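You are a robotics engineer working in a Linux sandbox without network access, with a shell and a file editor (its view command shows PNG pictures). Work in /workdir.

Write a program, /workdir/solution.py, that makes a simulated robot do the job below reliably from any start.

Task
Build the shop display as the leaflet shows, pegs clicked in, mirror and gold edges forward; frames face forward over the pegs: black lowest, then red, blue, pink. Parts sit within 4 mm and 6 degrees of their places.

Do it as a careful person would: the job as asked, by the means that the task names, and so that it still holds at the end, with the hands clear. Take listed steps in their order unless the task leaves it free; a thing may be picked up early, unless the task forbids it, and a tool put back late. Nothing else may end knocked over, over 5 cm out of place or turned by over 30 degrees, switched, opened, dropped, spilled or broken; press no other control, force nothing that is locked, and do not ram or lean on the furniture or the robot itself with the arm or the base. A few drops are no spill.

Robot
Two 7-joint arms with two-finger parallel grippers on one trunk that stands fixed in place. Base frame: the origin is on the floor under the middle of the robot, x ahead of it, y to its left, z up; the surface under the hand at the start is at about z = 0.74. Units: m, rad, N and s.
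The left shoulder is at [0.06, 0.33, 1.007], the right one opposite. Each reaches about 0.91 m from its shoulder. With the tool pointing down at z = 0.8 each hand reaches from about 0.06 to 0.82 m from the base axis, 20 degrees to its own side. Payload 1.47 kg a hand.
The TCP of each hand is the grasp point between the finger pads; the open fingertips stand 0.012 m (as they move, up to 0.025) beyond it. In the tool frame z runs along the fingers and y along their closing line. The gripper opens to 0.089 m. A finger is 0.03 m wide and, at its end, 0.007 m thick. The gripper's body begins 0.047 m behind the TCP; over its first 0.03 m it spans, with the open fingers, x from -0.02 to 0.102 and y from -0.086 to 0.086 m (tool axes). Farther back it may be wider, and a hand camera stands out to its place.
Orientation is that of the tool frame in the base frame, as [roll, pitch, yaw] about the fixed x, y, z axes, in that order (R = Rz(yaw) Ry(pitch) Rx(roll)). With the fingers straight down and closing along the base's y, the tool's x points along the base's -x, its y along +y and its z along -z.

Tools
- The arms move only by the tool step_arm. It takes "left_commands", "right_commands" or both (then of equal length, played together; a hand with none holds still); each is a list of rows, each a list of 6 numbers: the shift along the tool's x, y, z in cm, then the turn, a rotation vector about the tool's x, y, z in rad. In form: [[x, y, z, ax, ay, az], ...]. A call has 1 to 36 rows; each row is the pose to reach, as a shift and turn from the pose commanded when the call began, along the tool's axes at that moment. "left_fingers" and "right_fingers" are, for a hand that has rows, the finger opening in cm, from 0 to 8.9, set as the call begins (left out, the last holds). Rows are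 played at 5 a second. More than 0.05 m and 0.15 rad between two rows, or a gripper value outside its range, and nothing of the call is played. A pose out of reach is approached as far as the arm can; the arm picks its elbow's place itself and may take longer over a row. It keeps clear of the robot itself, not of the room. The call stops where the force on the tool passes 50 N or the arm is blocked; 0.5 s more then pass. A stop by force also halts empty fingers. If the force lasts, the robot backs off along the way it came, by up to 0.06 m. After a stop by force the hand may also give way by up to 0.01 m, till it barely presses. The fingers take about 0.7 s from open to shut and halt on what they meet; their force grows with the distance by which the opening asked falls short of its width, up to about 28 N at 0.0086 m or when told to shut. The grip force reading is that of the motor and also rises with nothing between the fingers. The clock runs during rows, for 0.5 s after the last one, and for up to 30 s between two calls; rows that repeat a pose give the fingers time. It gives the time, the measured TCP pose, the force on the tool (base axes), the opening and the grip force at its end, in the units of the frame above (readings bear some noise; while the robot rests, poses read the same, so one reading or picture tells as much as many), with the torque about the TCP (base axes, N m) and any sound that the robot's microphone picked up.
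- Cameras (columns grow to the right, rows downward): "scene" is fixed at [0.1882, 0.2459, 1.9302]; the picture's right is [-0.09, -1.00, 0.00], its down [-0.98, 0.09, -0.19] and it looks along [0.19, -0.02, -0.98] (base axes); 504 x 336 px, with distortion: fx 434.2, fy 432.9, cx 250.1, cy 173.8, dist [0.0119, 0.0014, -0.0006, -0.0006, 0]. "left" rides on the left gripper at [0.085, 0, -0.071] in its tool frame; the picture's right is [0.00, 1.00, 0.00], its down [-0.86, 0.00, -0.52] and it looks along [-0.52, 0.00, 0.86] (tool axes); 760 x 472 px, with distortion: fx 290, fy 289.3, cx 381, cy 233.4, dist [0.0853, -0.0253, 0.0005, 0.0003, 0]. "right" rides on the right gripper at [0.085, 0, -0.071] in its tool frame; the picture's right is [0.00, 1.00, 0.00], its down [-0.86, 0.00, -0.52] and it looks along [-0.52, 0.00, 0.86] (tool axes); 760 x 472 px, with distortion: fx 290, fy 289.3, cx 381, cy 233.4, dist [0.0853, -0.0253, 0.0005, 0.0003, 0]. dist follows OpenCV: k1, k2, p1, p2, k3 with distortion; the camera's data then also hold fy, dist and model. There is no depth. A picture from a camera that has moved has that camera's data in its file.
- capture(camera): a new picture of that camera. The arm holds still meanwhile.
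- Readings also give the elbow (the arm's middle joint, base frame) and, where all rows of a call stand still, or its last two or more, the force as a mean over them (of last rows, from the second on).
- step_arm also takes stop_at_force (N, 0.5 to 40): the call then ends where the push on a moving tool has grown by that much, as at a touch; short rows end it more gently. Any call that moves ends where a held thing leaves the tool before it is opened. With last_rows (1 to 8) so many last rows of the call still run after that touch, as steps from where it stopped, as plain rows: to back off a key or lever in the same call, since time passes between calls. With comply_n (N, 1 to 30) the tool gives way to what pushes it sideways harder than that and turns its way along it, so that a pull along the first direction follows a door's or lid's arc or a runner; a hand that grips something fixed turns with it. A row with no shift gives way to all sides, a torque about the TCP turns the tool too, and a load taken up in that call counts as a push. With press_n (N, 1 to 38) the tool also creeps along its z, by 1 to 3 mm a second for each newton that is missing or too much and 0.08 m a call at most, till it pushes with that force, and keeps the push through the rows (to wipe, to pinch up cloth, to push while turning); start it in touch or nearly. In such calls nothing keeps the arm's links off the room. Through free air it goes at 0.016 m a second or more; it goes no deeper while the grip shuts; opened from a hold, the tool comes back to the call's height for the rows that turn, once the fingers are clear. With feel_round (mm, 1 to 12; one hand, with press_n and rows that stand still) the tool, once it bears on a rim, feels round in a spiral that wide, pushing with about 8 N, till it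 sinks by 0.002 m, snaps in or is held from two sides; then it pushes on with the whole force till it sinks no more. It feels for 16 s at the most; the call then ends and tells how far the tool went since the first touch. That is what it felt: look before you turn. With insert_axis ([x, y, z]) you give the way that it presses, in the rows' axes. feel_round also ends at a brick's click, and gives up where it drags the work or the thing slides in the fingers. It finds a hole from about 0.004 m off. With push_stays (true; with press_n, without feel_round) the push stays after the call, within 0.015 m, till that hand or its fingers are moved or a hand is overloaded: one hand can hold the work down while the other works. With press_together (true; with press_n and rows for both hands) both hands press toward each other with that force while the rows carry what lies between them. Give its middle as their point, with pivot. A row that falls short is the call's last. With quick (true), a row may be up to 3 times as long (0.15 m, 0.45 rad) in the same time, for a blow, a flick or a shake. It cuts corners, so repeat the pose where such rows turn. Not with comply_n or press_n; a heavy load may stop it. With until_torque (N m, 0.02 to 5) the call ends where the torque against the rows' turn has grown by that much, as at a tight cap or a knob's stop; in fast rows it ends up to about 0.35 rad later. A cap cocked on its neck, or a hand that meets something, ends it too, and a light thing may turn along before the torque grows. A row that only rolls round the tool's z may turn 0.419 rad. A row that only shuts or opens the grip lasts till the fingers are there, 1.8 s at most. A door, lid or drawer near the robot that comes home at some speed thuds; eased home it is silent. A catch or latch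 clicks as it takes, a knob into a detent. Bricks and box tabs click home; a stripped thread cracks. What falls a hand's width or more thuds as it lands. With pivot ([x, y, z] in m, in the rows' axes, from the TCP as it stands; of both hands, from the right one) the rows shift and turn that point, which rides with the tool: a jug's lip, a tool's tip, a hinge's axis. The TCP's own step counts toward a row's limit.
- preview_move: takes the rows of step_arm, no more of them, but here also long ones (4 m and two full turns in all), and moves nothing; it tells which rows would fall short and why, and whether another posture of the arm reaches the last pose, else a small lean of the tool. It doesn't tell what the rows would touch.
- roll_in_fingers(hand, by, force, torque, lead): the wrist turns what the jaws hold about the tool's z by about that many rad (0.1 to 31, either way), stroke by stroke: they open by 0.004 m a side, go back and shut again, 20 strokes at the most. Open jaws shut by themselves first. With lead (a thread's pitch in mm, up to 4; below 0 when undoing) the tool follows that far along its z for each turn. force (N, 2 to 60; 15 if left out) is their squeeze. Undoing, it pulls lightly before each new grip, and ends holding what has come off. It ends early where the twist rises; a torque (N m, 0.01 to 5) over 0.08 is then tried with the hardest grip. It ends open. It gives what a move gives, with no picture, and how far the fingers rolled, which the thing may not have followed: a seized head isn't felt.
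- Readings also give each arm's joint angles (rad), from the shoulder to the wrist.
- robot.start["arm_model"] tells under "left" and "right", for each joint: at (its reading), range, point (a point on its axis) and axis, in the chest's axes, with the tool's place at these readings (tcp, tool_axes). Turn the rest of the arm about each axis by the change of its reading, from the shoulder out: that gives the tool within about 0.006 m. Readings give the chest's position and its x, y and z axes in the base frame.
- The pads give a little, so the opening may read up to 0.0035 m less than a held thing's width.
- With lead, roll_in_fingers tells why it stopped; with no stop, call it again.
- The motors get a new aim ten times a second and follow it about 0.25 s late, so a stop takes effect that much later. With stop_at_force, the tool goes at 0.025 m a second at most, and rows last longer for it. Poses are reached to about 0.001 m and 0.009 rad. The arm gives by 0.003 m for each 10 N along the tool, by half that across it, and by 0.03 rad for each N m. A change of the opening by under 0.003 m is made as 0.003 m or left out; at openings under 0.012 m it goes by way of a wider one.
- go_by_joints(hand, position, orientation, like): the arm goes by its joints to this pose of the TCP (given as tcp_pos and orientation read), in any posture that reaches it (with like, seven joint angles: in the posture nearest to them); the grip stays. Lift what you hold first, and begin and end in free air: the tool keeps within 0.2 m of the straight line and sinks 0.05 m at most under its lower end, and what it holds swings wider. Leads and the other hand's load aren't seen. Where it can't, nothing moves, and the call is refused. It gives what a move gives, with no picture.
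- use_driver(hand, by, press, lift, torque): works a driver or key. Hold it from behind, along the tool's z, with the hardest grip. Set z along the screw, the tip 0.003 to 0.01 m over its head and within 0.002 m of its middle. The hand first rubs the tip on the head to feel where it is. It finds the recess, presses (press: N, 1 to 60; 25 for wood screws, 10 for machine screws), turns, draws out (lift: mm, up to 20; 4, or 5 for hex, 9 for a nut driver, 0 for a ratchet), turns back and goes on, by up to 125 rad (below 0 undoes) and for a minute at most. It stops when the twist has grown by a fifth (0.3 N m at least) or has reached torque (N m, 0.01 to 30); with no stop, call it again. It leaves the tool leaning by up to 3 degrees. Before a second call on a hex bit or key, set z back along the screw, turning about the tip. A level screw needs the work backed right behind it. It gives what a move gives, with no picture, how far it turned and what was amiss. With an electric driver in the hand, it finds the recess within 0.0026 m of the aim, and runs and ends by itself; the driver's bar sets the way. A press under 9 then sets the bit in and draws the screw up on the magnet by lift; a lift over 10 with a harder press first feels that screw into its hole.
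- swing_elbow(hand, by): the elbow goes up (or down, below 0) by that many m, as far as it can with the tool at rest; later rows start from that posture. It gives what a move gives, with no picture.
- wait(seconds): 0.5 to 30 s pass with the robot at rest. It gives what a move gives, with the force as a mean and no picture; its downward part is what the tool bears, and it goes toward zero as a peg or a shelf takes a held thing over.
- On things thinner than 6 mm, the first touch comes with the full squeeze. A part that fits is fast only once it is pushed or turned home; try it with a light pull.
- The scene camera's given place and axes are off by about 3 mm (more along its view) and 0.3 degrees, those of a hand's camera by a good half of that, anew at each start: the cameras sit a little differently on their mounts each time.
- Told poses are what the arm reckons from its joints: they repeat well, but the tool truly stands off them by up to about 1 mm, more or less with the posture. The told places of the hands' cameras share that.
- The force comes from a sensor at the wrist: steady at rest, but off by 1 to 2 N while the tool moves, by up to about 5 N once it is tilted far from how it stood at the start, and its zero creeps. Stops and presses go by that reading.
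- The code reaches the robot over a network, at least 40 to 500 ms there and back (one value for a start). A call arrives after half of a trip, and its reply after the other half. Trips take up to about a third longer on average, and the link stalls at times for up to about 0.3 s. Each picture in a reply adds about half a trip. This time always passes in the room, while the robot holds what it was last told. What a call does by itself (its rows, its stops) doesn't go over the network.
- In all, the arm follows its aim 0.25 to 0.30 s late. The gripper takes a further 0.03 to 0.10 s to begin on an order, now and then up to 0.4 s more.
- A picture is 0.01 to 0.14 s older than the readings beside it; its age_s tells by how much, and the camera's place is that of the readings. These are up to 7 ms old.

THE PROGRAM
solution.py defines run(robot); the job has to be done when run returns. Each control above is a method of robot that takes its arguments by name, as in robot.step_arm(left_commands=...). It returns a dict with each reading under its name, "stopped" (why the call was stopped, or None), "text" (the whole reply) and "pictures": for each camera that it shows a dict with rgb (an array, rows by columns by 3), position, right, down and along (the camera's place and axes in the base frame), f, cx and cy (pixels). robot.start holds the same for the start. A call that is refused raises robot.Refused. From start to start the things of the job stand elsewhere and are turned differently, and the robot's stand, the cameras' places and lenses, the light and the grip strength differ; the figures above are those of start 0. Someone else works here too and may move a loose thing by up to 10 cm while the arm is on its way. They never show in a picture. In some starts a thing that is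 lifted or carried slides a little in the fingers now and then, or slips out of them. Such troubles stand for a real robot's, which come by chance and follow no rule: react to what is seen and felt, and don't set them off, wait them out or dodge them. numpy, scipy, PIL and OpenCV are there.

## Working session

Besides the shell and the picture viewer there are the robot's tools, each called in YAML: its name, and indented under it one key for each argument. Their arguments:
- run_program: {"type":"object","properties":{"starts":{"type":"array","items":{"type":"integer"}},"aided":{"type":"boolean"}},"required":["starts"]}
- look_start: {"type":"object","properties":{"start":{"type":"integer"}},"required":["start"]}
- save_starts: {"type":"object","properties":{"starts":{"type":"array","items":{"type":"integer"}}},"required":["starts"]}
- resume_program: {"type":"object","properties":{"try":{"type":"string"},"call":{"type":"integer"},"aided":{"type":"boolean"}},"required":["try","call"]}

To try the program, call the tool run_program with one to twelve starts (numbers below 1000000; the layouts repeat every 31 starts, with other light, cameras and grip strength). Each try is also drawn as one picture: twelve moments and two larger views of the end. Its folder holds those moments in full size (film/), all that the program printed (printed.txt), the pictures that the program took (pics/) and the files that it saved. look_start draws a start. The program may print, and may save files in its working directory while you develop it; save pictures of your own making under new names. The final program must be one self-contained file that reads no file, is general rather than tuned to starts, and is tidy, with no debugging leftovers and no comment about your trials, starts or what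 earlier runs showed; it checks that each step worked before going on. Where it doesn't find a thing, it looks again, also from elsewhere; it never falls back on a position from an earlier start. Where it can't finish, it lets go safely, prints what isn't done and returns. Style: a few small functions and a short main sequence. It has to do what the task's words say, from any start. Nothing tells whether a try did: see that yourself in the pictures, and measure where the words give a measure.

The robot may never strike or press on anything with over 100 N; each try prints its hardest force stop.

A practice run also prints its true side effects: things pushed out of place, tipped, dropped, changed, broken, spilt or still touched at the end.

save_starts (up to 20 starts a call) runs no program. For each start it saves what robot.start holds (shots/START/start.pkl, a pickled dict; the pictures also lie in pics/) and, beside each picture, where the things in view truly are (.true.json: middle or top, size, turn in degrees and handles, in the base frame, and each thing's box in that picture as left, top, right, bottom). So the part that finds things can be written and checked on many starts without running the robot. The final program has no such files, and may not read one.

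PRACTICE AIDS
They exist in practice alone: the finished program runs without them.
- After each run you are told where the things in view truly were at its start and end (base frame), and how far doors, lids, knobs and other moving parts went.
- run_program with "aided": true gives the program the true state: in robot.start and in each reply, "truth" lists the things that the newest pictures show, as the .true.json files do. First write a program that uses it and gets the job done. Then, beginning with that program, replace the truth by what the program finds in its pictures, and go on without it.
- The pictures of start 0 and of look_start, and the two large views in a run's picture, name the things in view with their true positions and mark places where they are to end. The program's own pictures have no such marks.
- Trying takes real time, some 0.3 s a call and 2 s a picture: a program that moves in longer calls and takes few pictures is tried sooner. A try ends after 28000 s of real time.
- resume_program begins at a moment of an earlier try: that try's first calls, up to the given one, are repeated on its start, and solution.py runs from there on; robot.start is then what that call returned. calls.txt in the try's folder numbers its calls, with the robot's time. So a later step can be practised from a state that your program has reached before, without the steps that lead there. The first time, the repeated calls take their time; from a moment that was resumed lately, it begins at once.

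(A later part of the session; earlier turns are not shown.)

```bash
cd /workdir && wc -l src/* && cat src/a_geometry.py src/b_vision.py
```

```text
  222 src/a_geometry.py
  304 src/b_vision.py
  195 src/c_arms.py
  166 src/d_parts.py
  240 src/e_bench.py
  197 src/f_plans.py
  221 src/g_skills.py
  146 src/h_run.py
 1691 total
"""Builds the shop display of the leaflet from the parts on the bench.

Every part, rack and gripper is a set of painted boxes. The same boxes serve to find a part in the
pictures, to measure its pose, and to keep the arms clear. Poses are 4 x 4 matrices; shapes are in mm.
"""
import contextlib
import functools
import itertools
import math
from dataclasses import dataclass, field, replace

import cv2
import numpy as np
from scipy.spatial.transform import Rotation

MM = 0.001
TABLE = 0.74
X, Y, Z = np.eye(3)
RANDOM = np.random.default_rng(0)


# ---------------------------------------------------------------- poses and boxes

def pose(at=(0, 0, 0), turn=(0, 0, 0)):
    at, turn = np.broadcast_arrays(np.array(at, float), np.array(turn, float))
    result = np.zeros(at.shape[:-1] + (4, 4))
    result[..., :3, :3] = Rotation.from_rotvec(turn.reshape(-1, 3).copy()).as_matrix().reshape(at.shape + (3,))
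    result[..., :3, 3], result[..., 3, 3] = at, 1
    return result


def pose_of(x, y, z, at):
    result = np.eye(4)
    result[:3] = np.transpose([x, y, z, at])
    return result


def turn_about(point, turn):
    return pose(point) @ pose(turn=turn) @ pose(-np.asarray(point))


def turn_of(poses):
    return Rotation.from_matrix(poses[..., :3, :3]).as_rotvec()


def place(poses, points):
    """Points of a body in the outer frame, for one pose or many."""
    if np.ndim(points) == 1:
        return poses[..., :3, :3] @ points + poses[..., :3, 3]
    return points @ poses[..., :3, :3].swapaxes(-1, -2) + poses[..., None, :3, 3]


def length(vectors):
    return np.linalg.norm(vectors, axis=-1)


def unit(vectors):
    return vectors / (length(vectors)[..., None] + 1e-12)


inverse = np.linalg.inv
BOX = np.dtype([('pose', float, (4, 4)), ('half', float, 3), ('paint', 'U8')])
SIGNS = np.array(list(itertools.product((-1, 1), repeat=3)))


def box(paint, *spans):
    """A box from its spans along x, y and z; a single number stands for a span about zero."""
    ends = np.array([span if np.ndim(span) else (-span, span) for span in spans]) * MM
    return np.array([(pose(ends.mean(1)), np.ptp(ends, axis=1) / 2, paint)], BOX)


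def wire(paint, points, deep, wide):
    """Bars from point to point, so deep along y and so wide across."""
    bars = []
    for a, b in zip(np.array(points[:-1]), np.array(points[1:])):
        along = unit(b - a)
        across = unit(np.cross(along, Y))
        bars.append((pose_of(along, np.cross(across, along), across, (a + b) / 2 * MM),
                     np.array([length(b - a), deep, wide]) / 2 * MM, paint))
    return np.array(bars, BOX)


def cylinder(paint, radius, span, sides=8):
    half = math.pi / sides
    slab = box(paint, radius * math.cos(half), radius * math.sin(half), span)
    return moved(slab, pose(turn=np.outer(np.arange(sides // 2) * 2 * half, Z))).ravel()


def moved(boxes, poses):
    placed = poses[..., None, :, :] @ boxes['pose']
    result = np.broadcast_to(boxes, placed.shape[:-2]).copy()
    result['pose'] = placed
    return result


def joined(groups):
    return np.concatenate([np.zeros(0, BOX), *groups])


def corners(boxes):
    return place(boxes['pose'], SIGNS * boxes['half'][..., None, :])


def cast(origin, rays, boxes):
    """For each ray: how far along it the first box is met, which box that is, and its normal there."""
    axes, half = boxes['pose'][:, :3, :3], boxes['half'].T[..., None].astype('f4')
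    start = np.einsum('mi,mij->jm', origin - boxes['pose'][:, :3, 3], axes)[..., None].astype('f4')
    ways = (axes.transpose(2, 0, 1) @ rays.T + 1e-9).astype('f4')
    middle, spread = -start / ways, half / np.abs(ways)
    enters, leaves = middle - spread, (middle + spread).min(0)
    enter = enters.max(0)
    enter[(enter > leaves) | (enter < 0)] = np.inf
    first, each = enter.argmin(0), np.arange(len(rays))
    normals = axes[first, :, enters[:, first, each].argmax(0)]
    return enter[first, each], first, -normals * np.sign((normals * rays).sum(1))[:, None]


def separation(a, b):
    """For pairs of boxes: the widest gap between them along any of their axes, or across two of them."""
    u, v = (np.ascontiguousarray(boxes['pose'][:, :3].transpose(2, 1, 0), 'f4') for boxes in (a, b))
    crossed = np.cross(u[:3, None], v[None, :3], axis=2).reshape(9, 3, -1)
    lines = np.concatenate([u[:3], v[:3], crossed])
    spans = np.concatenate([u[:3] * a['half'].T[:, None], v[:3] * b['half'].T[:, None], u[3:] - v[3:]], dtype='f4')
    along, sizes = np.abs(np.einsum('lin,sin->sln', lines, spans)), np.linalg.norm(lines, axis=1)
    return ((along[6] - along[:6].sum(0) - 1e-7) / (sizes + 1e-6)).max(0)


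def clearance(bodies, obstacles, enough=0.03):
    """For each row of boxes, its gap to the obstacles (below zero where they overlap)."""
    flat, gaps = bodies.ravel(), np.full(bodies.size, enough)
    points, radii = flat['pose'][:, :, 3].T.astype('f4', order='C'), length(flat['half']).astype('f4')
    near = [np.flatnonzero((np.abs(to_local @ points) - half).max(0) < radii + enough) for to_local, half in
            zip(inverse(obstacles['pose'])[:, :3].astype('f4'), obstacles['half'][..., None].astype('f4'))]
    own, other = np.concatenate([np.zeros(0, int), *near]), np.repeat(np.arange(len(near)), [len(each) for each in near])
    for first in range(0, len(own), 2000):
        pairs = slice(first, first + 2000)
        np.minimum.at(gaps, own[pairs], separation(flat[own[pairs]], obstacles[other[pairs]]))
    return gaps.reshape(bodies.shape).min(-1)


class Shape:
    """Boxes, with points along their edges that the pictures are compared with."""

    def __init__(self, *groups):
        self.boxes = joined(groups)
        self.corners = corners(self.boxes).reshape(-1, 3)
        self.centre = (self.corners.min(0) + self.corners.max(0)) / 2
        self.size = length(np.ptp(self.corners, axis=0))
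        edges = []
        for frame, half, paint in self.boxes:
            for axis in np.flatnonzero(half > 1.9 * MM):
                count = math.ceil(math.sqrt(half[axis] / self.size * 250))
                along = np.outer((np.arange(count) + 0.5) / count * 2 - 1, frame[:3, axis] * half[axis])
                for signs in SIGNS[SIGNS[:, axis] > 0] * (np.arange(3) != axis):
                    inward = -frame[:3, :3] @ (signs * np.minimum(half, self.size / 30))
                    edges += [(point, frame[:3, axis], frame[:3, :3] @ signs, inward, paint)
                              for point in place(frame, signs * half) + along]
        edges = np.array(edges, [(name, float, 3) for name in ('at', 'along', 'out', 'in')] + [('paint', 'U8')])
        local = place(inverse(self.boxes['pose']), edges['at'] + 0.2 * MM * edges['out'])
        self.edges = RANDOM.permutation(edges[~(np.abs(local) < self.boxes['half'][:, None]).all(2).any(0)])


# ---------------------------------------------------------------- the parts
# Axes as in the finished display: x to the viewer's right, y to the back, z up, from the middle of the foot.

def side_panel():
    treads = [box('navy', 2.5, (50 * k - 111, 50 * k - 61), (0, 34 + 28 * k)) for k in range(4)]
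    tabs = [box('navy', 2.5, (50 * k - 96, 50 * k - 76), (34 + 28 * k, 39 + 28 * k)) for k in range(4)]
    prongs = [box('navy', 2.5, span, (126, 150)) for span in ((89, 97.5), (102.5, 111))]
    return Shape(*treads, *tabs, box('navy', 2.5, (89, 111), (0, 126)), *prongs)


def spectacles(paint):
    angles = np.linspace(0, 2 * math.pi, 13)
    rim = np.c_[34.4 + 25.1 * np.cos(angles), -1.4 + 1.9 * np.cos(angles), 23.3 + 21.6 * np.sin(angles)]
    front = ((rim, 2.5), ([(0, -4.2, 34.8), (10, -3.1, 32.1)], 2.9), ([(57, 0.4, 31.4), (68, 3.6, 31.4)], 4.3))
    inner = [(-66, 6.2, 32.4), (15.9, 6.4, 32.3), (32, 6.6, 25.3), (55.7, 6.4, 2)]
    outer = [(66, 6.2, 32.4), (-15.7, 17.8, 32.3), (-31, 20.1, 25.3), (-54.6, 23.3, 2)]
    return Shape(*(wire(paint, np.multiply(points, (side, 1, 1)), 3.6, wide) for side in (-1, 1) for points, wide in front),
                 wire(paint, inner, 2, 3.8), wire(paint, outer, 2, 3.8))


PLINTH = Shape(box('wood', 98, 128, (0, 17.5)), box('shade', 50.3, (-118.3, -113.7), (17.5, 17.6)),
               *(box('shade', (x - 2.8, x + 2.8), (-102.3, 120.3), (17.5, 17.6)) for x in (-78, 78)),
               *(box('wood', span, 128, (17.5, 20)) for span in ((-98, -90), (90, 98))),
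               *(box('wood', 98, span, (17.5, 20)) for span in ((-128, -124), (124, 128))))
PANEL = side_panel()
SHELF = Shape(box('white', 90, (-20, 24), (0, 5)), box('gold', 90, (-24, -20), (0, 5)),
              box('shade', 2.7, (-13.7, -8.3), (-0.1, 5.1)),
              *(box('shade', (x - 2.9, x + 2.9), 10.4, (-0.1, 5.1)) for x in (-78, 78)))
PEG = Shape(cylinder('gold', 3.1, (0, 5)), cylinder('gold', 6.7, (5, 17.5)), cylinder('gold', 5.5, (17, 21)))
MIRROR = Shape(box('white', 90, 2, (0, 100)), box('white', 30, 2, (100, 112)), box('glass', 71, (-2.1, -2), (16, 94)))
HEADER = Shape(box('teal', 75, 6, (0, 40)))
PLATE = Shape(box('red', 50, 2, (0, 34)))
FRAMES = {paint: spectacles(paint) for paint in ('black', 'red', 'blue', 'pink')}

RAILS = Shape(*(box('grey', (x - 6, x + 6), 150, (0, 12)) for x in (-50, 50)))
PANEL_RACK = Shape(box('grey', 37, 120, (0, 17)))
MIRROR_RACK = Shape(box('grey', (-200, 100), (-87, 13), (0, 17)))
DISH = Shape(box('purple', 25, 25, (0, 15)))
CARTON = Shape(box('card', 80, 55, (0, 90)))
LEAFLET = Shape(moved(box('white', 212, (0, 4), (0, 300)), pose(turn=-0.496 * X)))


def tip_of(opening):
    """How far the fingertips stand beyond the TCP."""
    return -0.0305 + math.sqrt(0.055 ** 2 - (opening / 2 - 0.009) ** 2)


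def fingers(opening, pieces=((14.8, 7.5, 17.5, 0), (14.8, 8.5, 38, 17.5))):
    """Pairs of boxes, each so wide, so thick from the pad outward, and from so far to so far behind the tip."""
    tip, pad = tip_of(opening) / MM, opening / 2 / MM
    return joined(box('black', wide, sorted((side * pad, side * (pad + thick))), (tip - far, tip - near))
                  for wide, thick, far, near in pieces for side in (-1, 1))


def gripper(opening):
    """Fingers, knuckles, body and camera in the tool frame."""
    knuckles = (7.5, 55 - 0.11 * opening / MM, 107, 62)
    return joined([fingers(opening, ((14.8, 7.5, 38, 0), (10, 15, 38, 12), (15, 23, 54, 38), (15, 33, 72, 54), knuckles)),
                   box('white', (-22, 28), 52, (-85, -47)), box('white', (-55, 38), 50, (-160, -85)),
                   box('black', (28, 105), 17, (-110, -58))])


# ---------------------------------------------------------------- seeing

ANY = (-9, -9, 369, 369)
PAINTS = {  # Ranges of hue (degrees), saturation and brightness: from, wholly from, wholly to, to.
    'table': [((125, 140, 158, 167), (0.15, 0.27, 0.6, 0.7), (0.15, 0.25, 2, 2))],
    'teal': [((161, 170, 190, 198), (0.2, 0.33, 2, 2), (0.06, 0.14, 2, 2)),
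             ((152, 160, 190, 198), (0.56, 0.68, 2, 2), (0.06, 0.14, 2, 2))],
    'navy': [((180, 200, 242, 255), (0.1, 0.2, 2, 2), (0.02, 0.08, 0.68, 0.8))],
    'blue': [((175, 212, 245, 258), (0.28, 0.45, 2, 2), (0.12, 0.22, 2, 2))],
    'red': [((-16, -8, 12, 26), (0.25, 0.52, 2, 2), (0.15, 0.28, 2, 2))],
    'pink': [((-40, -25, 8, 25), (0.06, 0.17, 0.42, 0.55), (0.36, 0.52, 2, 2))],
    'gold': [((36, 42, 65, 95), (0.28, 0.45, 2, 2), (0.14, 0.26, 2, 2))],
    'wood': [((18, 25, 41, 48), (0.2, 0.3, 0.8, 2), (0.12, 0.3, 2, 2))],
    'card': [((18, 25, 56, 66), (0.25, 0.36, 2, 2), (0.12, 0.24, 2, 2))],
    'purple': [((250, 265, 300, 315), (0.25, 0.4, 2, 2), (0.06, 0.14, 2, 2))],
    'white': [(ANY, (-1, -1, 0.17, 0.27), (0.5, 0.72, 2, 2))],
    'grey': [(ANY, (-1, -1, 0.16, 0.28), (-1, -1, 0.7, 0.85))],
    'black': [(ANY, (-1, -1, 0.36, 0.52), (-1, -1, 0.17, 0.42))],
    'shade': [(ANY, (-1, -1, 2, 2), (-1, -1, 0.35, 0.7))],
    'glass': [(ANY, (-1, -1, 2, 2), (-1, -1, 0.5, 0.7))]}


class View:
    """A picture freed of its distortion, with the pose of its camera and the robot's boxes at that time."""

    def __init__(self, picture, camera, robot_boxes, gain):
        self.camera, self.robot_boxes, self.gain, self.known = camera, robot_boxes, gain, {}
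        self.focal, self.middle = np.array([picture['f'], picture['fy']]), np.array([picture['cx'], picture['cy']]) - 0.5
        self.lens = np.r_[np.c_[np.diag(self.focal), self.middle], [Z]]
        whole = np.dstack([picture['rgb'], np.full(picture['rgb'].shape[:2], 255)]).astype(np.uint8)
        flat = cv2.undistort(whole, self.lens, np.array(picture['dist'], float))
        self.rgb, self.valid = cv2.GaussianBlur(flat[..., :3], (0, 0), 0.5), (flat[..., 3] == 255).astype(np.uint8)
        self.hsv = cv2.cvtColor(self.rgb, cv2.COLOR_RGB2HSV_FULL)

    def project(self, points):
        local = (points - self.camera[:3, 3]) @ self.camera[:3, :3]
        return local[..., :2] / np.maximum(local[..., 2:], 0.005) * self.focal + self.middle, local[..., 2]

    def rays(self, pixels):
        return np.c_[(pixels - self.middle) / self.focal, np.ones(len(pixels))] @ self.camera[:3, :3].T

    def likeness(self, paint):
        """How much each pixel looks like this paint, from 0 to 255."""
        if paint not in self.known:
            level, ramp, layers = np.arange(256) / 256, (0, 255, 255, 0), []
            for hue, saturation, brightness in PAINTS[paint]:
                table = np.dstack([np.interp((level * 360 - hue[0]) % 360 + hue[0] + 1e-6, hue, ramp),
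                                   np.interp(level, saturation, ramp), np.interp(level * self.gain, brightness, ramp)])
                h, s, v = cv2.split(cv2.LUT(self.hsv, table.astype(np.uint8)))
                layers.append(np.minimum(np.minimum(h, s), v))
            self.known[paint] = np.max(layers, 0) * self.valid
        return self.known[paint]

    def cover(self, boxes):
        mask = np.zeros_like(self.valid)
        for pixels, depth in zip(*self.project(corners(boxes))):
            if depth.max() > 0.005:
                cv2.fillConvexPoly(mask, cv2.convexHull(np.rint(pixels).astype(np.int32)), 1)
        return grown(mask, 2)

    def evidence(self, paints, others):
        """Likeness to each paint, without the pixels that other things account for."""
        told = self.cover(self.robot_boxes) * 255
        for paint in set(others['paint']):
            told = np.maximum(told, self.cover(others[others['paint'] == paint]) * self.likeness(paint))
        return np.array([cv2.subtract(self.likeness(paint), grown(told, 1)) for paint in paints])


def grown(image, pixels):
    return cv2.dilate(image, np.ones((2 * pixels + 1,) * 2, np.uint8))


def sample(image, pixels):
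    return cv2.remap(image, pixels.astype('f4'), None, cv2.INTER_LINEAR) if len(pixels) else np.zeros(pixels.shape[:2])


@dataclass
class Play:
    """How far a thing may be off: within a plane (shift, turn) and out of it (lift, tilt)."""
    shift: float
    turn: float
    lift: float = 1 * MM
    tilt: float = 0.004
    normal: np.ndarray = field(default_factory=Z.copy)

    def spread(self):
        along, zero = np.outer(self.normal, self.normal), np.zeros((3, 3))
        across = np.eye(3) - along
        return np.block([[self.shift * across + self.lift * along, zero], [zero, self.turn * along + self.tilt * across]])


def nudged(poses, pivot, steps):
    centre = place(poses, pivot)
    return pose(centre + steps[..., :3], steps[..., 3:]) @ pose(-centre) @ poses


class Search:
    """Finds poses that put a shape's paints inside its edges, and not outside them."""

    def __init__(self, shape, views, others):
        edges = shape.edges[shape.edges['paint'] != 'glass'][:200]
        paints, self.paint = np.unique(edges['paint'], return_inverse=True)
        self.shape, self.views = shape, views
        self.points = np.stack([edges['at'] + edges['in'], edges['at'] + edges['out'] * max(2.5 * MM, shape.size / 40)], 1)
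        self.sharp = [view.evidence(paints, others) for view in views]
        self.soft = [np.array([cv2.blur(layer, (5, 5)) for layer in layers]) for layers in self.sharp]

    def score(self, poses, images, count):
        points = self.points[:count].reshape(-1, 3)
        points, total = np.c_[points, np.ones(len(points))].T.astype('f4'), 0
        weights = np.tile(np.float32([1, -0.7]), points.shape[1] // 2)
        for view, layers in zip(self.views, images):
            rows = (view.lens @ inverse(view.camera)[:3] @ poses).astype('f4').swapaxes(0, 1)
            u, v, depth = rows @ points
            depth = np.maximum(depth, 0.005)
            v = np.clip(v / depth, 0, layers.shape[1] - 1) + np.repeat(self.paint[:count], 2).astype('f4') * layers.shape[1]
            total = total + cv2.remap(np.concatenate(layers), u / depth, v, cv2.INTER_NEAREST) @ weights
        return total

    def guesses(self, resting, inside):
        """Poses like the resting ones, turned anyhow, with a point of the shape on a pixel of its paint."""
        main, count = np.bincount(self.paint).argmax(), 24000 // len(self.views)
        found = [resting[:1]]
        for view, layers in zip(self.views, self.sharp):
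            pixels = np.argwhere(layers[main] > 100)[:, ::-1]
            if len(pixels):
                poses = pose(turn=np.outer(RANDOM.uniform(0, 2 * math.pi, count), Z)) @ RANDOM.choice(resting, count)
                own = place(poses, RANDOM.choice(self.points[self.paint == main, :1], count))[:, 0]
                rays, eye = view.rays(RANDOM.choice(pixels, count)), view.camera[:3, 3]
                poses[:, :3, 3] += eye + rays * ((own[:, 2] - eye[2]) / np.minimum(rays[:, 2], -0.01))[:, None] - own
                found.append(poses[inside(place(poses, self.shape.centre))])
        return np.concatenate(found)

    def distinct(self, poses, scores, count):
        """The best poses, leaving out those that are nearly the same as a better one."""
        marks, left, picked = place(poses, self.points[:12, 0]), np.argsort(-scores), []
        while len(left) and len(picked) < count:
            picked.append(left[0])
            left = left[length(marks[left] - marks[left[0]]).max(1) > max(5 * MM, self.shape.size / 25)]
        return poses[picked]

    def climb(self, poses, play, keep):
        """The best poses reached from these by ever smaller random steps, best first."""
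        poses = poses[np.argsort(-self.score(poses, self.soft, 24))[:2500]]
        poses = self.distinct(poses, self.score(poses, self.soft, 80), keep)
        for stage in range(10):
            steps = RANDOM.normal(size=(len(poses), 24 + 4 * stage, 6)) @ play.spread() * 0.72 ** stage
            steps *= RANDOM.random(steps.shape[:2])[..., None] * (np.arange(steps.shape[1]) > 0)[:, None]
            tries = nudged(poses[:, None], self.shape.centre, steps)
            scores = self.score(tries.reshape(-1, 4, 4), self.soft if stage < 6 else self.sharp, 80 + 13 * stage)
            scores = scores.reshape(len(poses), -1)
            poses = self.distinct(tries[np.arange(len(poses)), scores.argmax(1)], scores.max(1), max(3, len(poses) * 0.72))
        return poses


class Outline:
    """The edges of a shape that show in a view, and what lies on their two sides."""

    def __init__(self, view, shape, where, others):
        edges = shape.edges[:800]
        pixels, depth = view.project(place(where, edges['at']))
        along, out = (view.project(place(where, edges['at'] + 1e-4 * edges[way]))[0] - pixels for way in ('along', 'out'))
        normals = unit(along[:, ::-1] * (1, -1))
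        normals *= np.where((normals * out).sum(1) < 0, -1, 1)[:, None]
        keep = (depth > 0.03) & (length(along) * depth > 0.006)
        keep &= sample(view.valid, pixels[:, None] + normals[:, None] * [[-4], [4]]).min(1) > 0
        others = joined([others, view.robot_boxes])
        spots = view.project(corners(others))[0]
        near = (spots.max(1) > pixels.min(0) - 2).all(1) & (spots.min(1) < pixels.max(0) + 2).all(1)
        boxes, eye = joined([moved(shape.boxes, where), others[near]]), view.camera[:3, 3]
        keep[keep] = cast(eye, view.rays(pixels[keep]), boxes)[0] > depth[keep] - 0.8 * MM
        pixels, normals, depth = pixels[keep], normals[keep], depth[keep]
        paint, own, upness, hidden = [], [], [], False
        for side in (-1.2, 1.2):
            far, which, normal = cast(eye, view.rays(pixels + side * normals), boxes)
            paint.append(np.where(np.isinf(far), 'table', boxes['paint'][which]))
            own.append(np.isfinite(far) & (which < len(shape.boxes)))
            upness.append(np.where(np.isinf(far), 1, normal[:, 2]))
            hidden = hidden | (~own[-1] & (far < depth - 2 * MM))
        same, step = paint[0] == paint[1], upness[0] - upness[1]
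        shows = own[0] & ~hidden & (~same | (np.abs(step) > 0.6))
        self.view, self.at, self.normals = view, edges['at'][keep][shows], normals[shows]
        self.inner, self.outer = paint[0][shows], np.where(own[1], paint[1], '')[shows]
        self.crease = (same * np.sign(step))[shows, None]

    def measure(self, where, reach):
        """For each edge point: the pixel where the edge is seen, and how clearly."""
        view, offsets = self.view, np.arange(-2 * reach - 3, 2 * reach + 4) / 2
        pixels = view.project(place(where, self.at))[0]
        lines = pixels[:, None] + self.normals[:, None] * offsets[:, None]
        colours = sample(view.rgb, lines).astype(float)
        slope = length(colours[:, 4:-2] - colours[:, 2:-4])
        darkens = np.sign(colours[:, :-6].sum(2) - colours[:, 6:].sum(2))
        fits = np.zeros_like(slope)
        for paint in set(self.inner) | set(self.outer) - {''}:
            like = sample(view.likeness(paint), lines) / 255
            before, after = like[:, :-6], like[:, 6:]
            inner = np.where(self.crease, (darkens == self.crease) * np.minimum(before, after) * 0.6, before - after)
            fits = np.maximum(fits, (self.inner == paint)[:, None] * inner)
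            fits = np.maximum(fits, (self.outer == paint)[:, None] * (self.crease == 0) * (after - before))
        offsets = offsets[3:-3]
        best = (np.sqrt(slope) * fits * np.exp(-(offsets / reach) ** 2)).argmax(1)
        centre, each = offsets[best], np.arange(len(best))
        for _ in range(3):
            weights = slope ** 2 * np.exp(-(offsets - centre[:, None]) ** 2 / 1.5) + 1e-9
            centre = weights @ offsets / weights.sum(1)
        clear = np.minimum(1, 2.5 * fits[each, best]) * np.clip(slope[each, best] / 6 - 0.5, 0, 1)
        return pixels + self.normals * centre[:, None], clear

    def errors(self, where, seen, pivot):
        """How far the seen edges are from the shape's, and how that changes with a small step of the shape."""
        view, points = self.view, place(where, self.at)
        pixels, depth = view.project(points)
        by_shift = np.c_[self.normals * view.focal, -(self.normals * (pixels - view.middle)).sum(1)] / depth[:, None]
        by_shift = by_shift @ view.camera[:3, :3].T
        return ((seen - pixels) * self.normals).sum(1), np.c_[by_shift, np.cross(points - place(where, pivot), by_shift)]


@dataclass
class Fit:
    pose: np.ndarray
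    matched: float = 0.0
    expected: int = 0

    @property
    def share(self):
        return self.matched / (self.expected + 4)

    @property
    def worth(self):
        return self.share * self.matched


def fit(shape, views, others, start, play, guess=None, pivot=None):
    """Lays the shape's edges on those in the views, keeping within the play about the guess."""
    where, guess = start, start if guess is None else guess
    pivot, stiffness = shape.centre if pivot is None else pivot, inverse(play.spread() @ play.spread())
    for stage, reach in enumerate((7, 4, 3, 3)):
        if stage % 2 == 0:
            outlines = [o for o in (Outline(view, shape, where, others) for view in views) if len(o.at) > 3]
        if not outlines:
            return Fit(start)
        seen, clear = zip(*(o.measure(where, reach) for o in outlines))
        clear = np.concatenate(clear)
        for scale in np.geomspace(reach * 0.7, reach * 0.3, 4):
            errors, slopes = map(np.concatenate, zip(*(o.errors(where, s, pivot) for o, s in zip(outlines, seen))))
            weights = clear / (1 + (errors / scale) ** 2) ** 2
            weights *= 1.5 * min(1, 60 / (weights.sum() + 1e-9))
            off = np.r_[place(where, pivot) - place(guess, pivot), turn_of(where @ inverse(guess))]
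            step = np.linalg.solve(slopes.T * weights @ slopes + stiffness, slopes.T @ (weights * errors) - stiffness @ off)
            where = nudged(where, pivot, step)
    return Fit(where, (clear * np.exp(-(errors / 1.5) ** 2)).sum(), len(clear))


def calibrated(mount, views, opening):
    """The camera's true pose on its hand, from where the open fingers show in views taken in the tool frame."""
    shape, play = Shape(fingers(opening)), Play(1.8 * MM, 0.002, 1.8 * MM, 0.002)
    found = Fit(np.eye(4))
    for _ in range(2):
        found = fit(shape, views, gripper(opening)[4:10], found.pose, play, np.eye(4), mount[:3, 3])
    return inverse(found.pose) @ mount if found.share > 0.5 else mount


def best_fit(shape, views, others, starts, play):
    return max((fit(shape, views, others, start, play) for start in starts), key=lambda found: found.worth)


def turned_round(shape, where):
    """The pose that is most easily taken for this one."""
    return where @ turn_about(shape.centre, math.pi * (X if shape is PEG else Z))


def refit(shape, views, others, starts, play, roam):
    """The fit at the first of these poses, unless one within the roaming play of any of them is clearly better."""
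    near = fit(shape, views, others, starts[0], play)
    steps = RANDOM.normal(size=(300, len(starts), 6)) @ roam.spread()
    poses = Search(shape, views, others).climb(nudged(np.array(starts), shape.centre, steps).reshape(-1, 4, 4), roam, 12)
    far = best_fit(shape, views, others, poses[:2], play)
    return far if far.worth > 1.15 * near.worth + 0.5 else near


def find(shape, views, others, resting, play, inside):
    """Looks for a shape wherever its centre is inside, in poses like the resting ones."""
    search = Search(shape, views, others)
    poses = search.climb(search.guesses(resting, inside), replace(play, shift=shape.size / 4, turn=0.6), 48)
    return best_fit(shape, views, others, [*poses[:3], turned_round(shape, poses[0])], play)


def bench_outline(views):
    """The corners of the green top, from where the views show it."""
    xs, ys = np.meshgrid(np.arange(0.1, 1.2, 0.005), np.arange(-0.7, 1.1, 0.005))
    cells = np.dstack([xs, ys, np.full_like(xs, TABLE)])
    green = np.any([sample(view.likeness('table') * (view.hsv[..., 1] > 80), view.project(cells)[0]) > 128 for view in views], 0)
    pieces = cv2.connectedComponents(cv2.erode(green.astype(np.uint8), np.ones((3, 3), np.uint8)))[1]
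    largest = np.bincount(pieces[pieces > 0]).argmax()
    return cv2.convexHull(cells[pieces == largest][:, :2].astype('f4'))[:, 0]


def within(outline, points):
    """How far the points lie inside a convex outline."""
    inward = unit((np.roll(outline, -1, 0) - outline)[:, ::-1] * (-1, 1))
    return (points[..., :2] @ inward.T - (outline * inward).sum(1)).min(-1)
```

```bash
cd /workdir && cat src/c_arms.py src/d_parts.py
```

```text
# ---------------------------------------------------------------- the arms

CURVE = np.array([[math.comb(5, k) * t ** k * (1 - t) ** (5 - k) for k in range(6)] for t in np.linspace(0, 1, 49)])


class Trouble(Exception):
    """A step has not worked."""


class NoWay(Trouble):
    """A hand can't get to a pose."""


class Chain:
    """The joints of one arm: where they put the tool, and which angles reach a pose."""
    EASY = np.array([1.1, -0.3, -0.7, 2.0, 0, 1.3, 0])
    PULL = np.array([0, 0.15, 0.08, 0, 0.05, 0, 0])

    def __init__(self, model, chest):
        self.zero = np.array(model['at'])
        self.points, self.axes = place(chest, np.array(model['point'])), unit(model['axis'] @ chest[:3, :3].T)
        self.tool = chest @ pose(model['tcp'], turn_of(np.transpose(model['tool_axes'])))
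        self.low, self.high = np.transpose(model['range']) + [[0.15], [-0.15]]
        self.low[3] = 0.5
        self.twists = np.zeros((7, 1, 4, 4))
        self.twists[:, 0, :3] = np.dstack([np.cross(np.eye(3), self.axes[:, None]), np.cross(self.points, self.axes)])

    def forward(self, joints):
        """The tool's pose, and a point and the axis of each joint."""
        angles = (joints - self.zero).T[..., None, None]
        turns = np.eye(4) + np.sin(angles) * self.twists + (1 - np.cos(angles)) * (self.twists @ self.twists)
        frames = np.stack(list(itertools.accumulate(turns, np.matmul)), 1)
        points, axes = (np.einsum('njab,jb->nja', frames[..., :3, :3], v) for v in (self.points, self.axes))
        return frames[:, -1] @ self.tool, points + frames[..., :3, 3], axes

    def solve(self, tools, near=None):
        """Angles with the elbow up, and whether they reach each pose with room left in all joints."""
        joints = np.broadcast_to(self.EASY if near is None else near, (len(tools), 7)).copy()
        for stage in range(24):
            now, points, axes = self.forward(joints)
            errors = np.c_[(tools - now)[:, :3, 3], 0.3 * (tools - now)[:, :3, 2]]
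            slopes = np.dstack([np.cross(axes, now[:, None, :3, 3] - points), 0.3 * np.cross(axes, now[:, None, :3, 2])])
            drift = self.PULL * (self.EASY - joints) * (near is None and stage < 16)
            left = errors[..., None] - slopes.swapaxes(1, 2) @ drift[..., None]
            steps = (slopes @ np.linalg.solve(slopes.swapaxes(1, 2) @ slopes + 4e-4 * np.eye(6), left))[..., 0] + drift
            steps /= np.maximum(1, np.abs(steps).max(1, keepdims=True) / 0.5)
            joints = np.clip(joints + steps, self.low, self.high)
        roll = np.arctan2((np.cross(now[:, :3, 0], tools[:, :3, 0]) * axes[:, 6]).sum(1), (now * tools)[:, :3, 0].sum(1))
        joints[:, 6] = (joints[:, 6] + roll + math.pi) % (2 * math.pi) - math.pi
        return joints, (length(errors) < 1.5 * MM) & (np.abs(joints[:, 6]) < self.high[6])

    def links(self, joints):
        """Cubes along the arm from the shoulder to the gripper."""
        tools, points, _ = self.forward(joints)
        upper, lower = np.linspace(points[:, 1], points[:, 3], 3), np.linspace(points[:, 3], points[:, 4], 5)[1:]
        cubes = joined(box('white', half, half, half) for half in (60, 60, 65, 60, 55, 50, 52, 45, 40))
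        centres = np.stack([*upper, *lower, place(tools, -0.25 * Z), place(tools, -0.19 * Z)], 1)
        cubes = np.tile(cubes, (len(joints), 1))
        cubes['pose'][..., :3, 3] = centres
        return cubes


def straight(start, end, step):
    turn = turn_of(inverse(start) @ end)
    count = math.ceil(max(length((end - start)[:3, 3]) / step, length(turn) / min(0.12, 4 * step), 1))
    shares = np.linspace(0, 1, count + 1)[1:, None]
    return pose(shares * (end - start)[:3, 3]) @ start @ pose(turn=shares * turn)


def offset(a, b, point=np.zeros(3)):
    """How far a point of a body lies apart in two poses, and the angle between them."""
    return length(place(a, point) - place(b, point)), length(turn_of(inverse(a) @ b))


class Arm:
    """One arm with its gripper and camera. Rows count from the commanded pose, which is kept as its aim."""
    GIVE = 0.4 * MM

    def __init__(self, robot, side):
        self.robot, self.side, self.sign = robot, side, 1 if side == 'left' else -1
        start, picture = robot.start, robot.start['pictures'][side]
        self.chain = Chain(start['arm_model'][side], pose_of(*start['chest axes'], start['chest position']))
        self.read(start)
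        self.aim, self.gain, self.held, self.grip, self.clicks = self.pose, 1, None, None, 0
        self.mount = inverse(self.pose) @ pose_of(*(picture[key] for key in ('right', 'down', 'along', 'position')))
        self.rest = pointing_down(0.3, 0.62 * self.sign, 1.12)

    def read(self, reply):
        at, angles, joints, self.width, force = (reply[f'{self.side}_{name}'] for name in (
            'tcp_pos', 'orientation', 'joint angles', 'gripper_width', 'force'))
        self.pose = pose(at, Rotation.from_euler('xyz', angles).as_rotvec())
        self.joints, self.force = np.array(joints), np.array(force)

    def parked(self):
        return offset(self.aim, self.rest)[0] < 0.01

    def hand(self):
        """The gripper and what it holds, in the tool frame."""
        load = [moved(self.held.kind.shape.boxes, self.grip)] if self.held else []
        return joined([gripper(self.width), *load])

    def boxes(self):
        return joined([moved(self.hand(), self.pose), self.chain.links(self.joints[None])[0]])

    def play(self, poses, opening=None, **options):
        """Goes through the poses and gives the last reply. Raises Trouble if the load is lost on the way."""
        if opening is not None:
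            options[f'{self.side}_fingers'] = 100 * min(opening, 0.089)
        for first in range(0, len(poses), 36):
            steps = inverse(self.aim) @ poses[first:first + 36]
            options[f'{self.side}_commands'] = np.c_[100 * steps[:, :3, 3], turn_of(steps)].tolist()
            reply = self.robot.step_arm(**options)
            self.read(reply)
            self.aim = self.pose if reply['stopped'] else self.aim @ steps[-1]
            self.clicks += 'snap' in reply['text']
            if reply['stopped']:
                break
        if self.held:
            self.check_load(reply)
        return reply

    def check_load(self, reply):
        if 'left the tool' in reply['text']:
            self.read(self.robot.wait(seconds=1))
        thing, thing.pose = self.held, self.pose @ self.grip
        if self.width < 1.5 * MM:
            self.held, thing.fallen, thing.lost = None, True, True
            raise Trouble(f'the {thing.kind.name} slipped out of the fingers')

    def shift(self, by, step=0.015):
        self.play(straight(self.aim, pose(by) @ self.aim, step))

    def creep(self, goals, step, force):
        """Goes slowly from goal to goal, and stops where it meets something with that force."""
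        self.play(np.concatenate([straight(a, b, step) for a, b in zip([self.aim, *goals], goals)]), stop_at_force=force)

    def set_fingers(self, opening):
        self.play(np.array([self.aim] * 2), opening)

    def feel_down(self, force):
        """Presses down and feels round for the opening; then eases off until the hand no longer presses."""
        idle, down = self.force[2], (-self.aim[2, :3]).tolist()
        reply = self.play(np.array([self.aim] * 5), press_n=force, feel_round=3, insert_axis=down)
        if not reply['stopped']:
            self.shift(max(0, self.force[2] - idle) * self.GIVE * Z)
            self.aim = self.pose

    def route(self, goal, obstacles):
        """Poses along a curve to the goal that keeps clear of the obstacles, or None.

        Ever higher arches are tried first. Then the best of them is bent at random, with less and less room demanded.
        """
        last, reached = self.chain.solve(goal[None])
        ends, hand = np.r_[self.chain.solve(self.aim[None], self.joints)[0], last], self.hand()
        guides, near = np.array([self.aim, goal])[[0, 0, 1, 1]], ends[[0, 0, 1, 1]]
        heights = guides[:, 2, 3] - guides[:, 2, 3].min()
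        arches = [np.outer(np.maximum(0, rise - heights), Z) for rise in (0, 0.03, 0.06, 0.1, 0.15, 0.2, 0.27)]
        least, best = math.inf, None
        for ease in np.linspace(1, 0.3, 150) if reached[0] else ():
            shifts = arches.pop(0) if arches else best + RANDOM.normal(size=(4, 3)) * 0.05 * (RANDOM.random((4, 1)) < 0.6)
            joints = CURVE @ np.r_[ends[:1], np.c_[self.chain.solve(pose(shifts) @ guides, near)[0][:, :6], near[:, 6]], ends[1:]]
            path = self.chain.forward(joints)[0]
            gaps = clearance(np.hstack([moved(hand, path), self.chain.links(joints)]), obstacles)
            away = np.array([sum(offset(path, end) * np.array([[1], [0.1]])) for end in guides[1:3]])
            lack, eased = (np.minimum(0.02 * k, (gaps[[0, -1], None] - 2 * MM + 0.15 * k * away).min(0)) - gaps for k in (1, ease))
            if eased.max() <= 0:
                return np.r_[self.paced(joints, path, away.min(0)), goal[None]]
            if np.maximum(0, lack).sum() < least:
                least, best = np.maximum(0, lack).sum(), shifts
        return None

    def paced(self, joints, path, away):
        """Poses along a path, as far apart as rows may be, but closer near its ends."""
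        rows = (offset(path[:-1], path[1:]) / np.array([[0.044], [0.13]])).max(0)
        rows = np.r_[0, np.cumsum(rows * (1 + 1.5 * np.exp(-away[1:] / 0.03)))]
        marks = np.linspace(0, rows[-1], math.ceil(rows[-1]) + 2)[1:]
        return self.chain.forward(np.transpose([np.interp(marks, rows, angles) for angles in joints.T]))[0]

    def picture(self):
        return self.robot.capture(camera=self.side)['pictures'][self.side]

    def view(self, picture, tool, in_the_way=()):
        return View(picture, tool @ self.mount, joined([moved(gripper(self.width)[:-1], tool), *in_the_way]), self.gain)

    def calibrate(self, pictures):
        """Takes the camera's brightness from the green top and its true mount from the open fingers."""
        red, green, blue = np.concatenate([picture['rgb'][::4, ::4].reshape(-1, 3) for picture in pictures]).T.astype(float)
        self.gain = (160 / np.percentile(green[(green > 1.35 * red) & (green > 1.05 * blue) & (green > 50)], 75)) ** 0.8
        self.mount = calibrated(self.mount, [View(picture, self.mount, joined([]), self.gain) for picture in pictures], self.width)


def pointing_down(x, y, z, outward=0):
    return pose((x, y, z), -outward * Y) @ pose(turn=math.pi * X)


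# ---------------------------------------------------------------- how each part is held and where it goes

GRASP = np.dtype([('tool', float, (4, 4)), ('entry', float, (4, 4)), ('at', float, 3), ('width', float), ('opening', float),
                  ('cost', float), ('taking', BOX, 15), ('leaving', BOX, 15)])
RELEASE = 7 * MM


def swept_hand(width, opening):
    """The room that the gripper needs to go from one opening to the other."""
    hand = joined([gripper(opening), gripper(width)[:2]])
    hand['half'][6:-2] += 2 * MM
    return hand


def pinches(at, across, down, width, depth, cost=0, tilts=(0, 22, -22, 45, -45, 62, -62), lean=(0, 0, 0), spare=12):
    """Grasps about a point of a part (mm, degrees): the pads close across it and reach so deep beyond it.

    Each tilt turns the tool about its closing line. With a lean, the fingers come round the part askew, and
    the part turns to them as they close.
    """
    at, width, depth, opening = np.multiply(at, MM), width * MM, depth * MM, min(width + spare, 88) * MM
    grasps = []
    for tilt, side in itertools.product(np.radians(tilts), (1, -1)):
        sin, cos, back = abs(math.sin(tilt)) + 1e-9, math.cos(tilt), np.cross(across, down) * (1 if tilt >= 0 else -1)
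        along, edge = cos * down - sin * back, cos * back + sin * down
        corner = at + depth * down + back * (min(depth * cos / sin, 0.03 * cos) - min(depth * sin / cos, 0.03 * sin)) / 2
        tool = pose_of(np.cross(side * across, along), side * across, along, corner - 0.015 * edge - tip_of(width) * along)
        entry = turn_about(at, np.radians(lean)) @ tool
        grasps.append((tool, entry, at, width, opening, cost + tilt ** 2 + length(np.radians(lean)) * 5,
                       moved(swept_hand(width, opening), entry), moved(swept_hand(width, width + RELEASE), tool)))
    return np.array(grasps, GRASP)


def panel_grasps():
    faces = [pinches(at, X, -Z, 5, depth, cost) for at, depth, cost in (
        ((0, 20, 78), 22, 0), ((0, 20, 80), 12, 0.5), ((0, 64, 100), 20, 1), ((0, -30, 48), 14, 1.5), ((0, 100, 126), 14, 2.5))]
    edges = [pinches(at, across, way * X, width, 1.3, cost, (0, 25, -25, 45, -45)) for way in (1, -1)
             for at, across, width, cost in (((0, -36, 33.5), Z, 67, 1), ((0, 100, 140), Y, 22, 4), ((0, -86, 19.5), Z, 39, 5))]
    return faces + edges


def shelf_grasps():
    deep = [pinches((x, 0, 2.5), Y, way * Z, 48, 9, abs(x) / 50, spare=14) for way in (1, -1) for x in (0, 28, -28, 68, -68)]
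    flat = [pinches((x, 0, 2.5), Y, way * Z, 48, 1.3, 2 + abs(x) / 50, (0, 25, -25, 45, -45)) for way in (1, -1) for x in (0, 45, -45)]
    leaning = [pinches((0, 0, 2.5), Y, way * Z, 48, 6, 0.5, (0, 22, -22), (lean, 0, 0), 16) for way in (1, -1) for lean in (10, -10)]
    faces = [pinches((x, -14 * way, 2.5), Z, way * Y, 5, 10, 3, (0, 45, -45)) for way in (1, -1) for x in (0, 55, -55)]
    return deep + flat + leaning + faces


def peg_grasps():
    upright = [pinches((0, 0, 15), across, -Z, 13, depth, cost, (0,)) for across in (X, Y) for depth, cost in ((7.5, 0), (3, 1))]
    by_stem = [pinches((0, 0, -5), X, -Y, 13, 5.2, 0, (0,))]
    lying = [pinches((0, 0, 11), across, -Y, width, 5.2, cost, (0, 25, -25, 45, -45, 60, -60), (0, lean, 0), 16)
             for across, width, cost in ((X, 13, 0), (Z, 21, 1)) for lean in (0, 22, -22)]
    return upright + by_stem + lying


def mirror_grasps():
    faces = [pinches((x, 0, 88), Y, -Z, 4, 14, abs(x) / 60) for x in (0, 40, -40)]
    ends = [pinches((72 * way, 0, 70), Y, -way * X, 4, 12, 2, (0, 22, -22, 40, -40)) for way in (1, -1)]
    return faces + ends + [pinches((0, 0, 116.5), X, way * Y, 60, 0.8, 2, (0,)) for way in (1, -1)]


def sign_grasps(long, thick, high):
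    faces = [pinches((x * long, 0, high - below), Y, -Z, thick, depth, abs(x) + cost)
             for x in (0, 0.3, -0.3) for below, depth, cost in ((10, high - 24, 0), (4, 3, 1.5))]
    leaning = [pinches((x * long, 0, high - 12), Y, -Z, thick, 8, abs(x), (0, 30, -30), (lean, 0, 0), 14 + 0.35 * abs(lean))
               for x in (0, 0.3, -0.3) for lean in (25, -25, 45, -45) if thick > 10]
    edges = [pinches((x * long, 0, high / 2), Z, way * Y, high, thick / 2 - 1.2, 1 + abs(x), (0, 25, -25, 45, -45))
             for x in (0, 0.3, -0.3) for way in (1, -1)]
    return faces + leaning + edges + [pinches((0.3 * way * long, 0, 8), Y, Z, thick, 6, 2, (0, 45, -45)) for way in (1, -1)]


def frame_grasps():
    top = [pinches((x, y, 30), Y, -Z, width, depth, cost, spare=10)
           for x, y, width, depth, cost in ((32, 5.5, 19, 16, 0.3), (0, 7, 24, 8, 1), (-36, 9.5, 28, 14, 1))]
    end = [pinches((x, 4, 24), Y, -Z, width, 10, cost, tilts, spare=11)
           for x, width, cost, tilts in ((54, 15.5, -1, (-35, -50, -65)), (64, 13.5, -0.5, (-62, -68, -75)))]
    leaning = [pinches((x, y, 28), Y, -Z, width, 8, 1, (0, 30, -30), (lean, 0, 0), 12 + 0.35 * abs(lean))
               for x, y, width in ((36, 5, 18), (-36, 9.5, 28)) for lean in (25, -25, 45, -45)]
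    fallen = [pinches((x, y, 23.3), Z, way * Y, 45.7, depth, 2, (0, 25, -25))
              for x in (34.4, -34.4) for way, y, depth in ((-1, -3, 0.6), (1, -2.5, 5))]
    return top + end + leaning + fallen


@dataclass(eq=False)
class Kind:
    """A sort of thing: its shape, how it can lie, how it is held, and how it goes into its seat."""
    name: str
    shape: Shape
    lies: tuple = ((0, 0, 0),)  # The turns (degrees) in which it rests on the bench; it is put aside in the first.
    twins: tuple = ((0, 0, 0),)  # The turns that leave it as it is.
    grasps: list = ()
    depth: float = 0  # How far it sinks into or over what takes it (mm).
    sidestep: float = 0  # How far in front of its seat it comes down (mm).
    push: float = 12  # The force to feel it home with; none for what is only set down.
    wobble: float = 0.008  # How much it may stand askew between the pads.

    def __post_init__(self):
        turns = pose(turn=np.radians(self.lies))
        self.resting = pose(np.outer(TABLE - place(turns, self.shape.corners)[..., 2].min(1), Z)) @ turns
        self.twins = np.array([turn_about(self.shape.centre, turn) for turn in np.radians(self.twins)])
        self.hull = box('grey', *np.c_[self.shape.corners.min(0), self.shape.corners.max(0)] / MM)
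        grasps = np.concatenate([np.zeros(0, GRASP), *self.grasps])
        self.grasps = grasps[clearance(grasps['taking'][:, :-2], self.shape.boxes) > 2 * MM] if len(grasps) else grasps


FLAT, TWO_SIDED = ((90, 0, 0), (-90, 0, 0)), ((0, 0, 0), (0, 0, 180))
KINDS = {kind.name: kind for kind in (
    Kind('plinth', PLINTH),
    Kind('side panel', PANEL, ((0, 90, 0), (0, -90, 0)), grasps=panel_grasps(), depth=12),
    Kind('shelf', SHELF, grasps=shelf_grasps(), depth=5, sidestep=4),
    Kind('peg', PEG, FLAT[:1], [(0, 0, turn) for turn in range(0, 360, 30)], peg_grasps(), depth=5),
    Kind('mirror', MIRROR, FLAT, grasps=mirror_grasps(), depth=24),
    Kind('header', HEADER, ((0, 0, 0), *FLAT), TWO_SIDED, sign_grasps(150, 12, 40), depth=12),
    Kind('name plate', PLATE, FLAT, TWO_SIDED, sign_grasps(100, 4, 34), depth=10),
    *(Kind(f'{paint} frame', shape, ((0, 0, 0), (90, 0, 0), (-75, 0, 0)), grasps=frame_grasps(), depth=16, push=0, wobble=0.08)
      for paint, shape in FRAMES.items()))}


@dataclass(eq=False)
class Thing:
    kind: Kind
    pose: np.ndarray
    lost: bool = False
    fallen: bool = False
    sought: bool = False

    def __post_init__(self):
        self.origin, self.shunned = self.pose, np.zeros((2, len(self.kind.grasps)))

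    def boxes(self):
        return moved(self.kind.shape.boxes, self.pose)

    def centre(self):
        return place(self.pose, self.kind.shape.centre)


@dataclass(eq=False)
class Seat:
    """A place in the display, in the plinth's frame, with the seats that bear it and the thing that is in it."""
    kind: Kind
    at: np.ndarray
    on: list
    thing: Thing = None
    clicked: bool = True

    def __post_init__(self):
        self.shunned = np.zeros((2, len(self.kind.grasps)))


def leaflet_seats():
    """The plinth's seat and then all others in the order of the leaflet."""
    def seat(name, at, *on):
        return Seat(KINDS[name], pose(np.multiply(at, MM)), list(on))

    plinth = seat('plinth', (0, 0, 0))
    panels = [seat('side panel', (x, 9, 8), plinth) for x in (78, -78)]
    shelves = [seat('shelf', (0, 50 * k - 77, 42 + 28 * k), *panels) for k in range(4)]
    pegs = [seat('peg', (0, 50 * k - 88, 42 + 28 * k), shelves[k]) for k in range(4)]
    mirror = seat('mirror', (0, 109, 134), *panels)
    signs = [seat('header', (0, 109, 234), mirror), seat('name plate', (0, -116, 10), plinth)]
    frames = [seat(f'{paint} frame', (0, 50 * k - 86.3, 47 + 28 * k), shelves[k], pegs[k]) for k, paint in enumerate(FRAMES)]
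    return [plinth, *panels, *shelves, *pegs, mirror, *signs, *frames]
```

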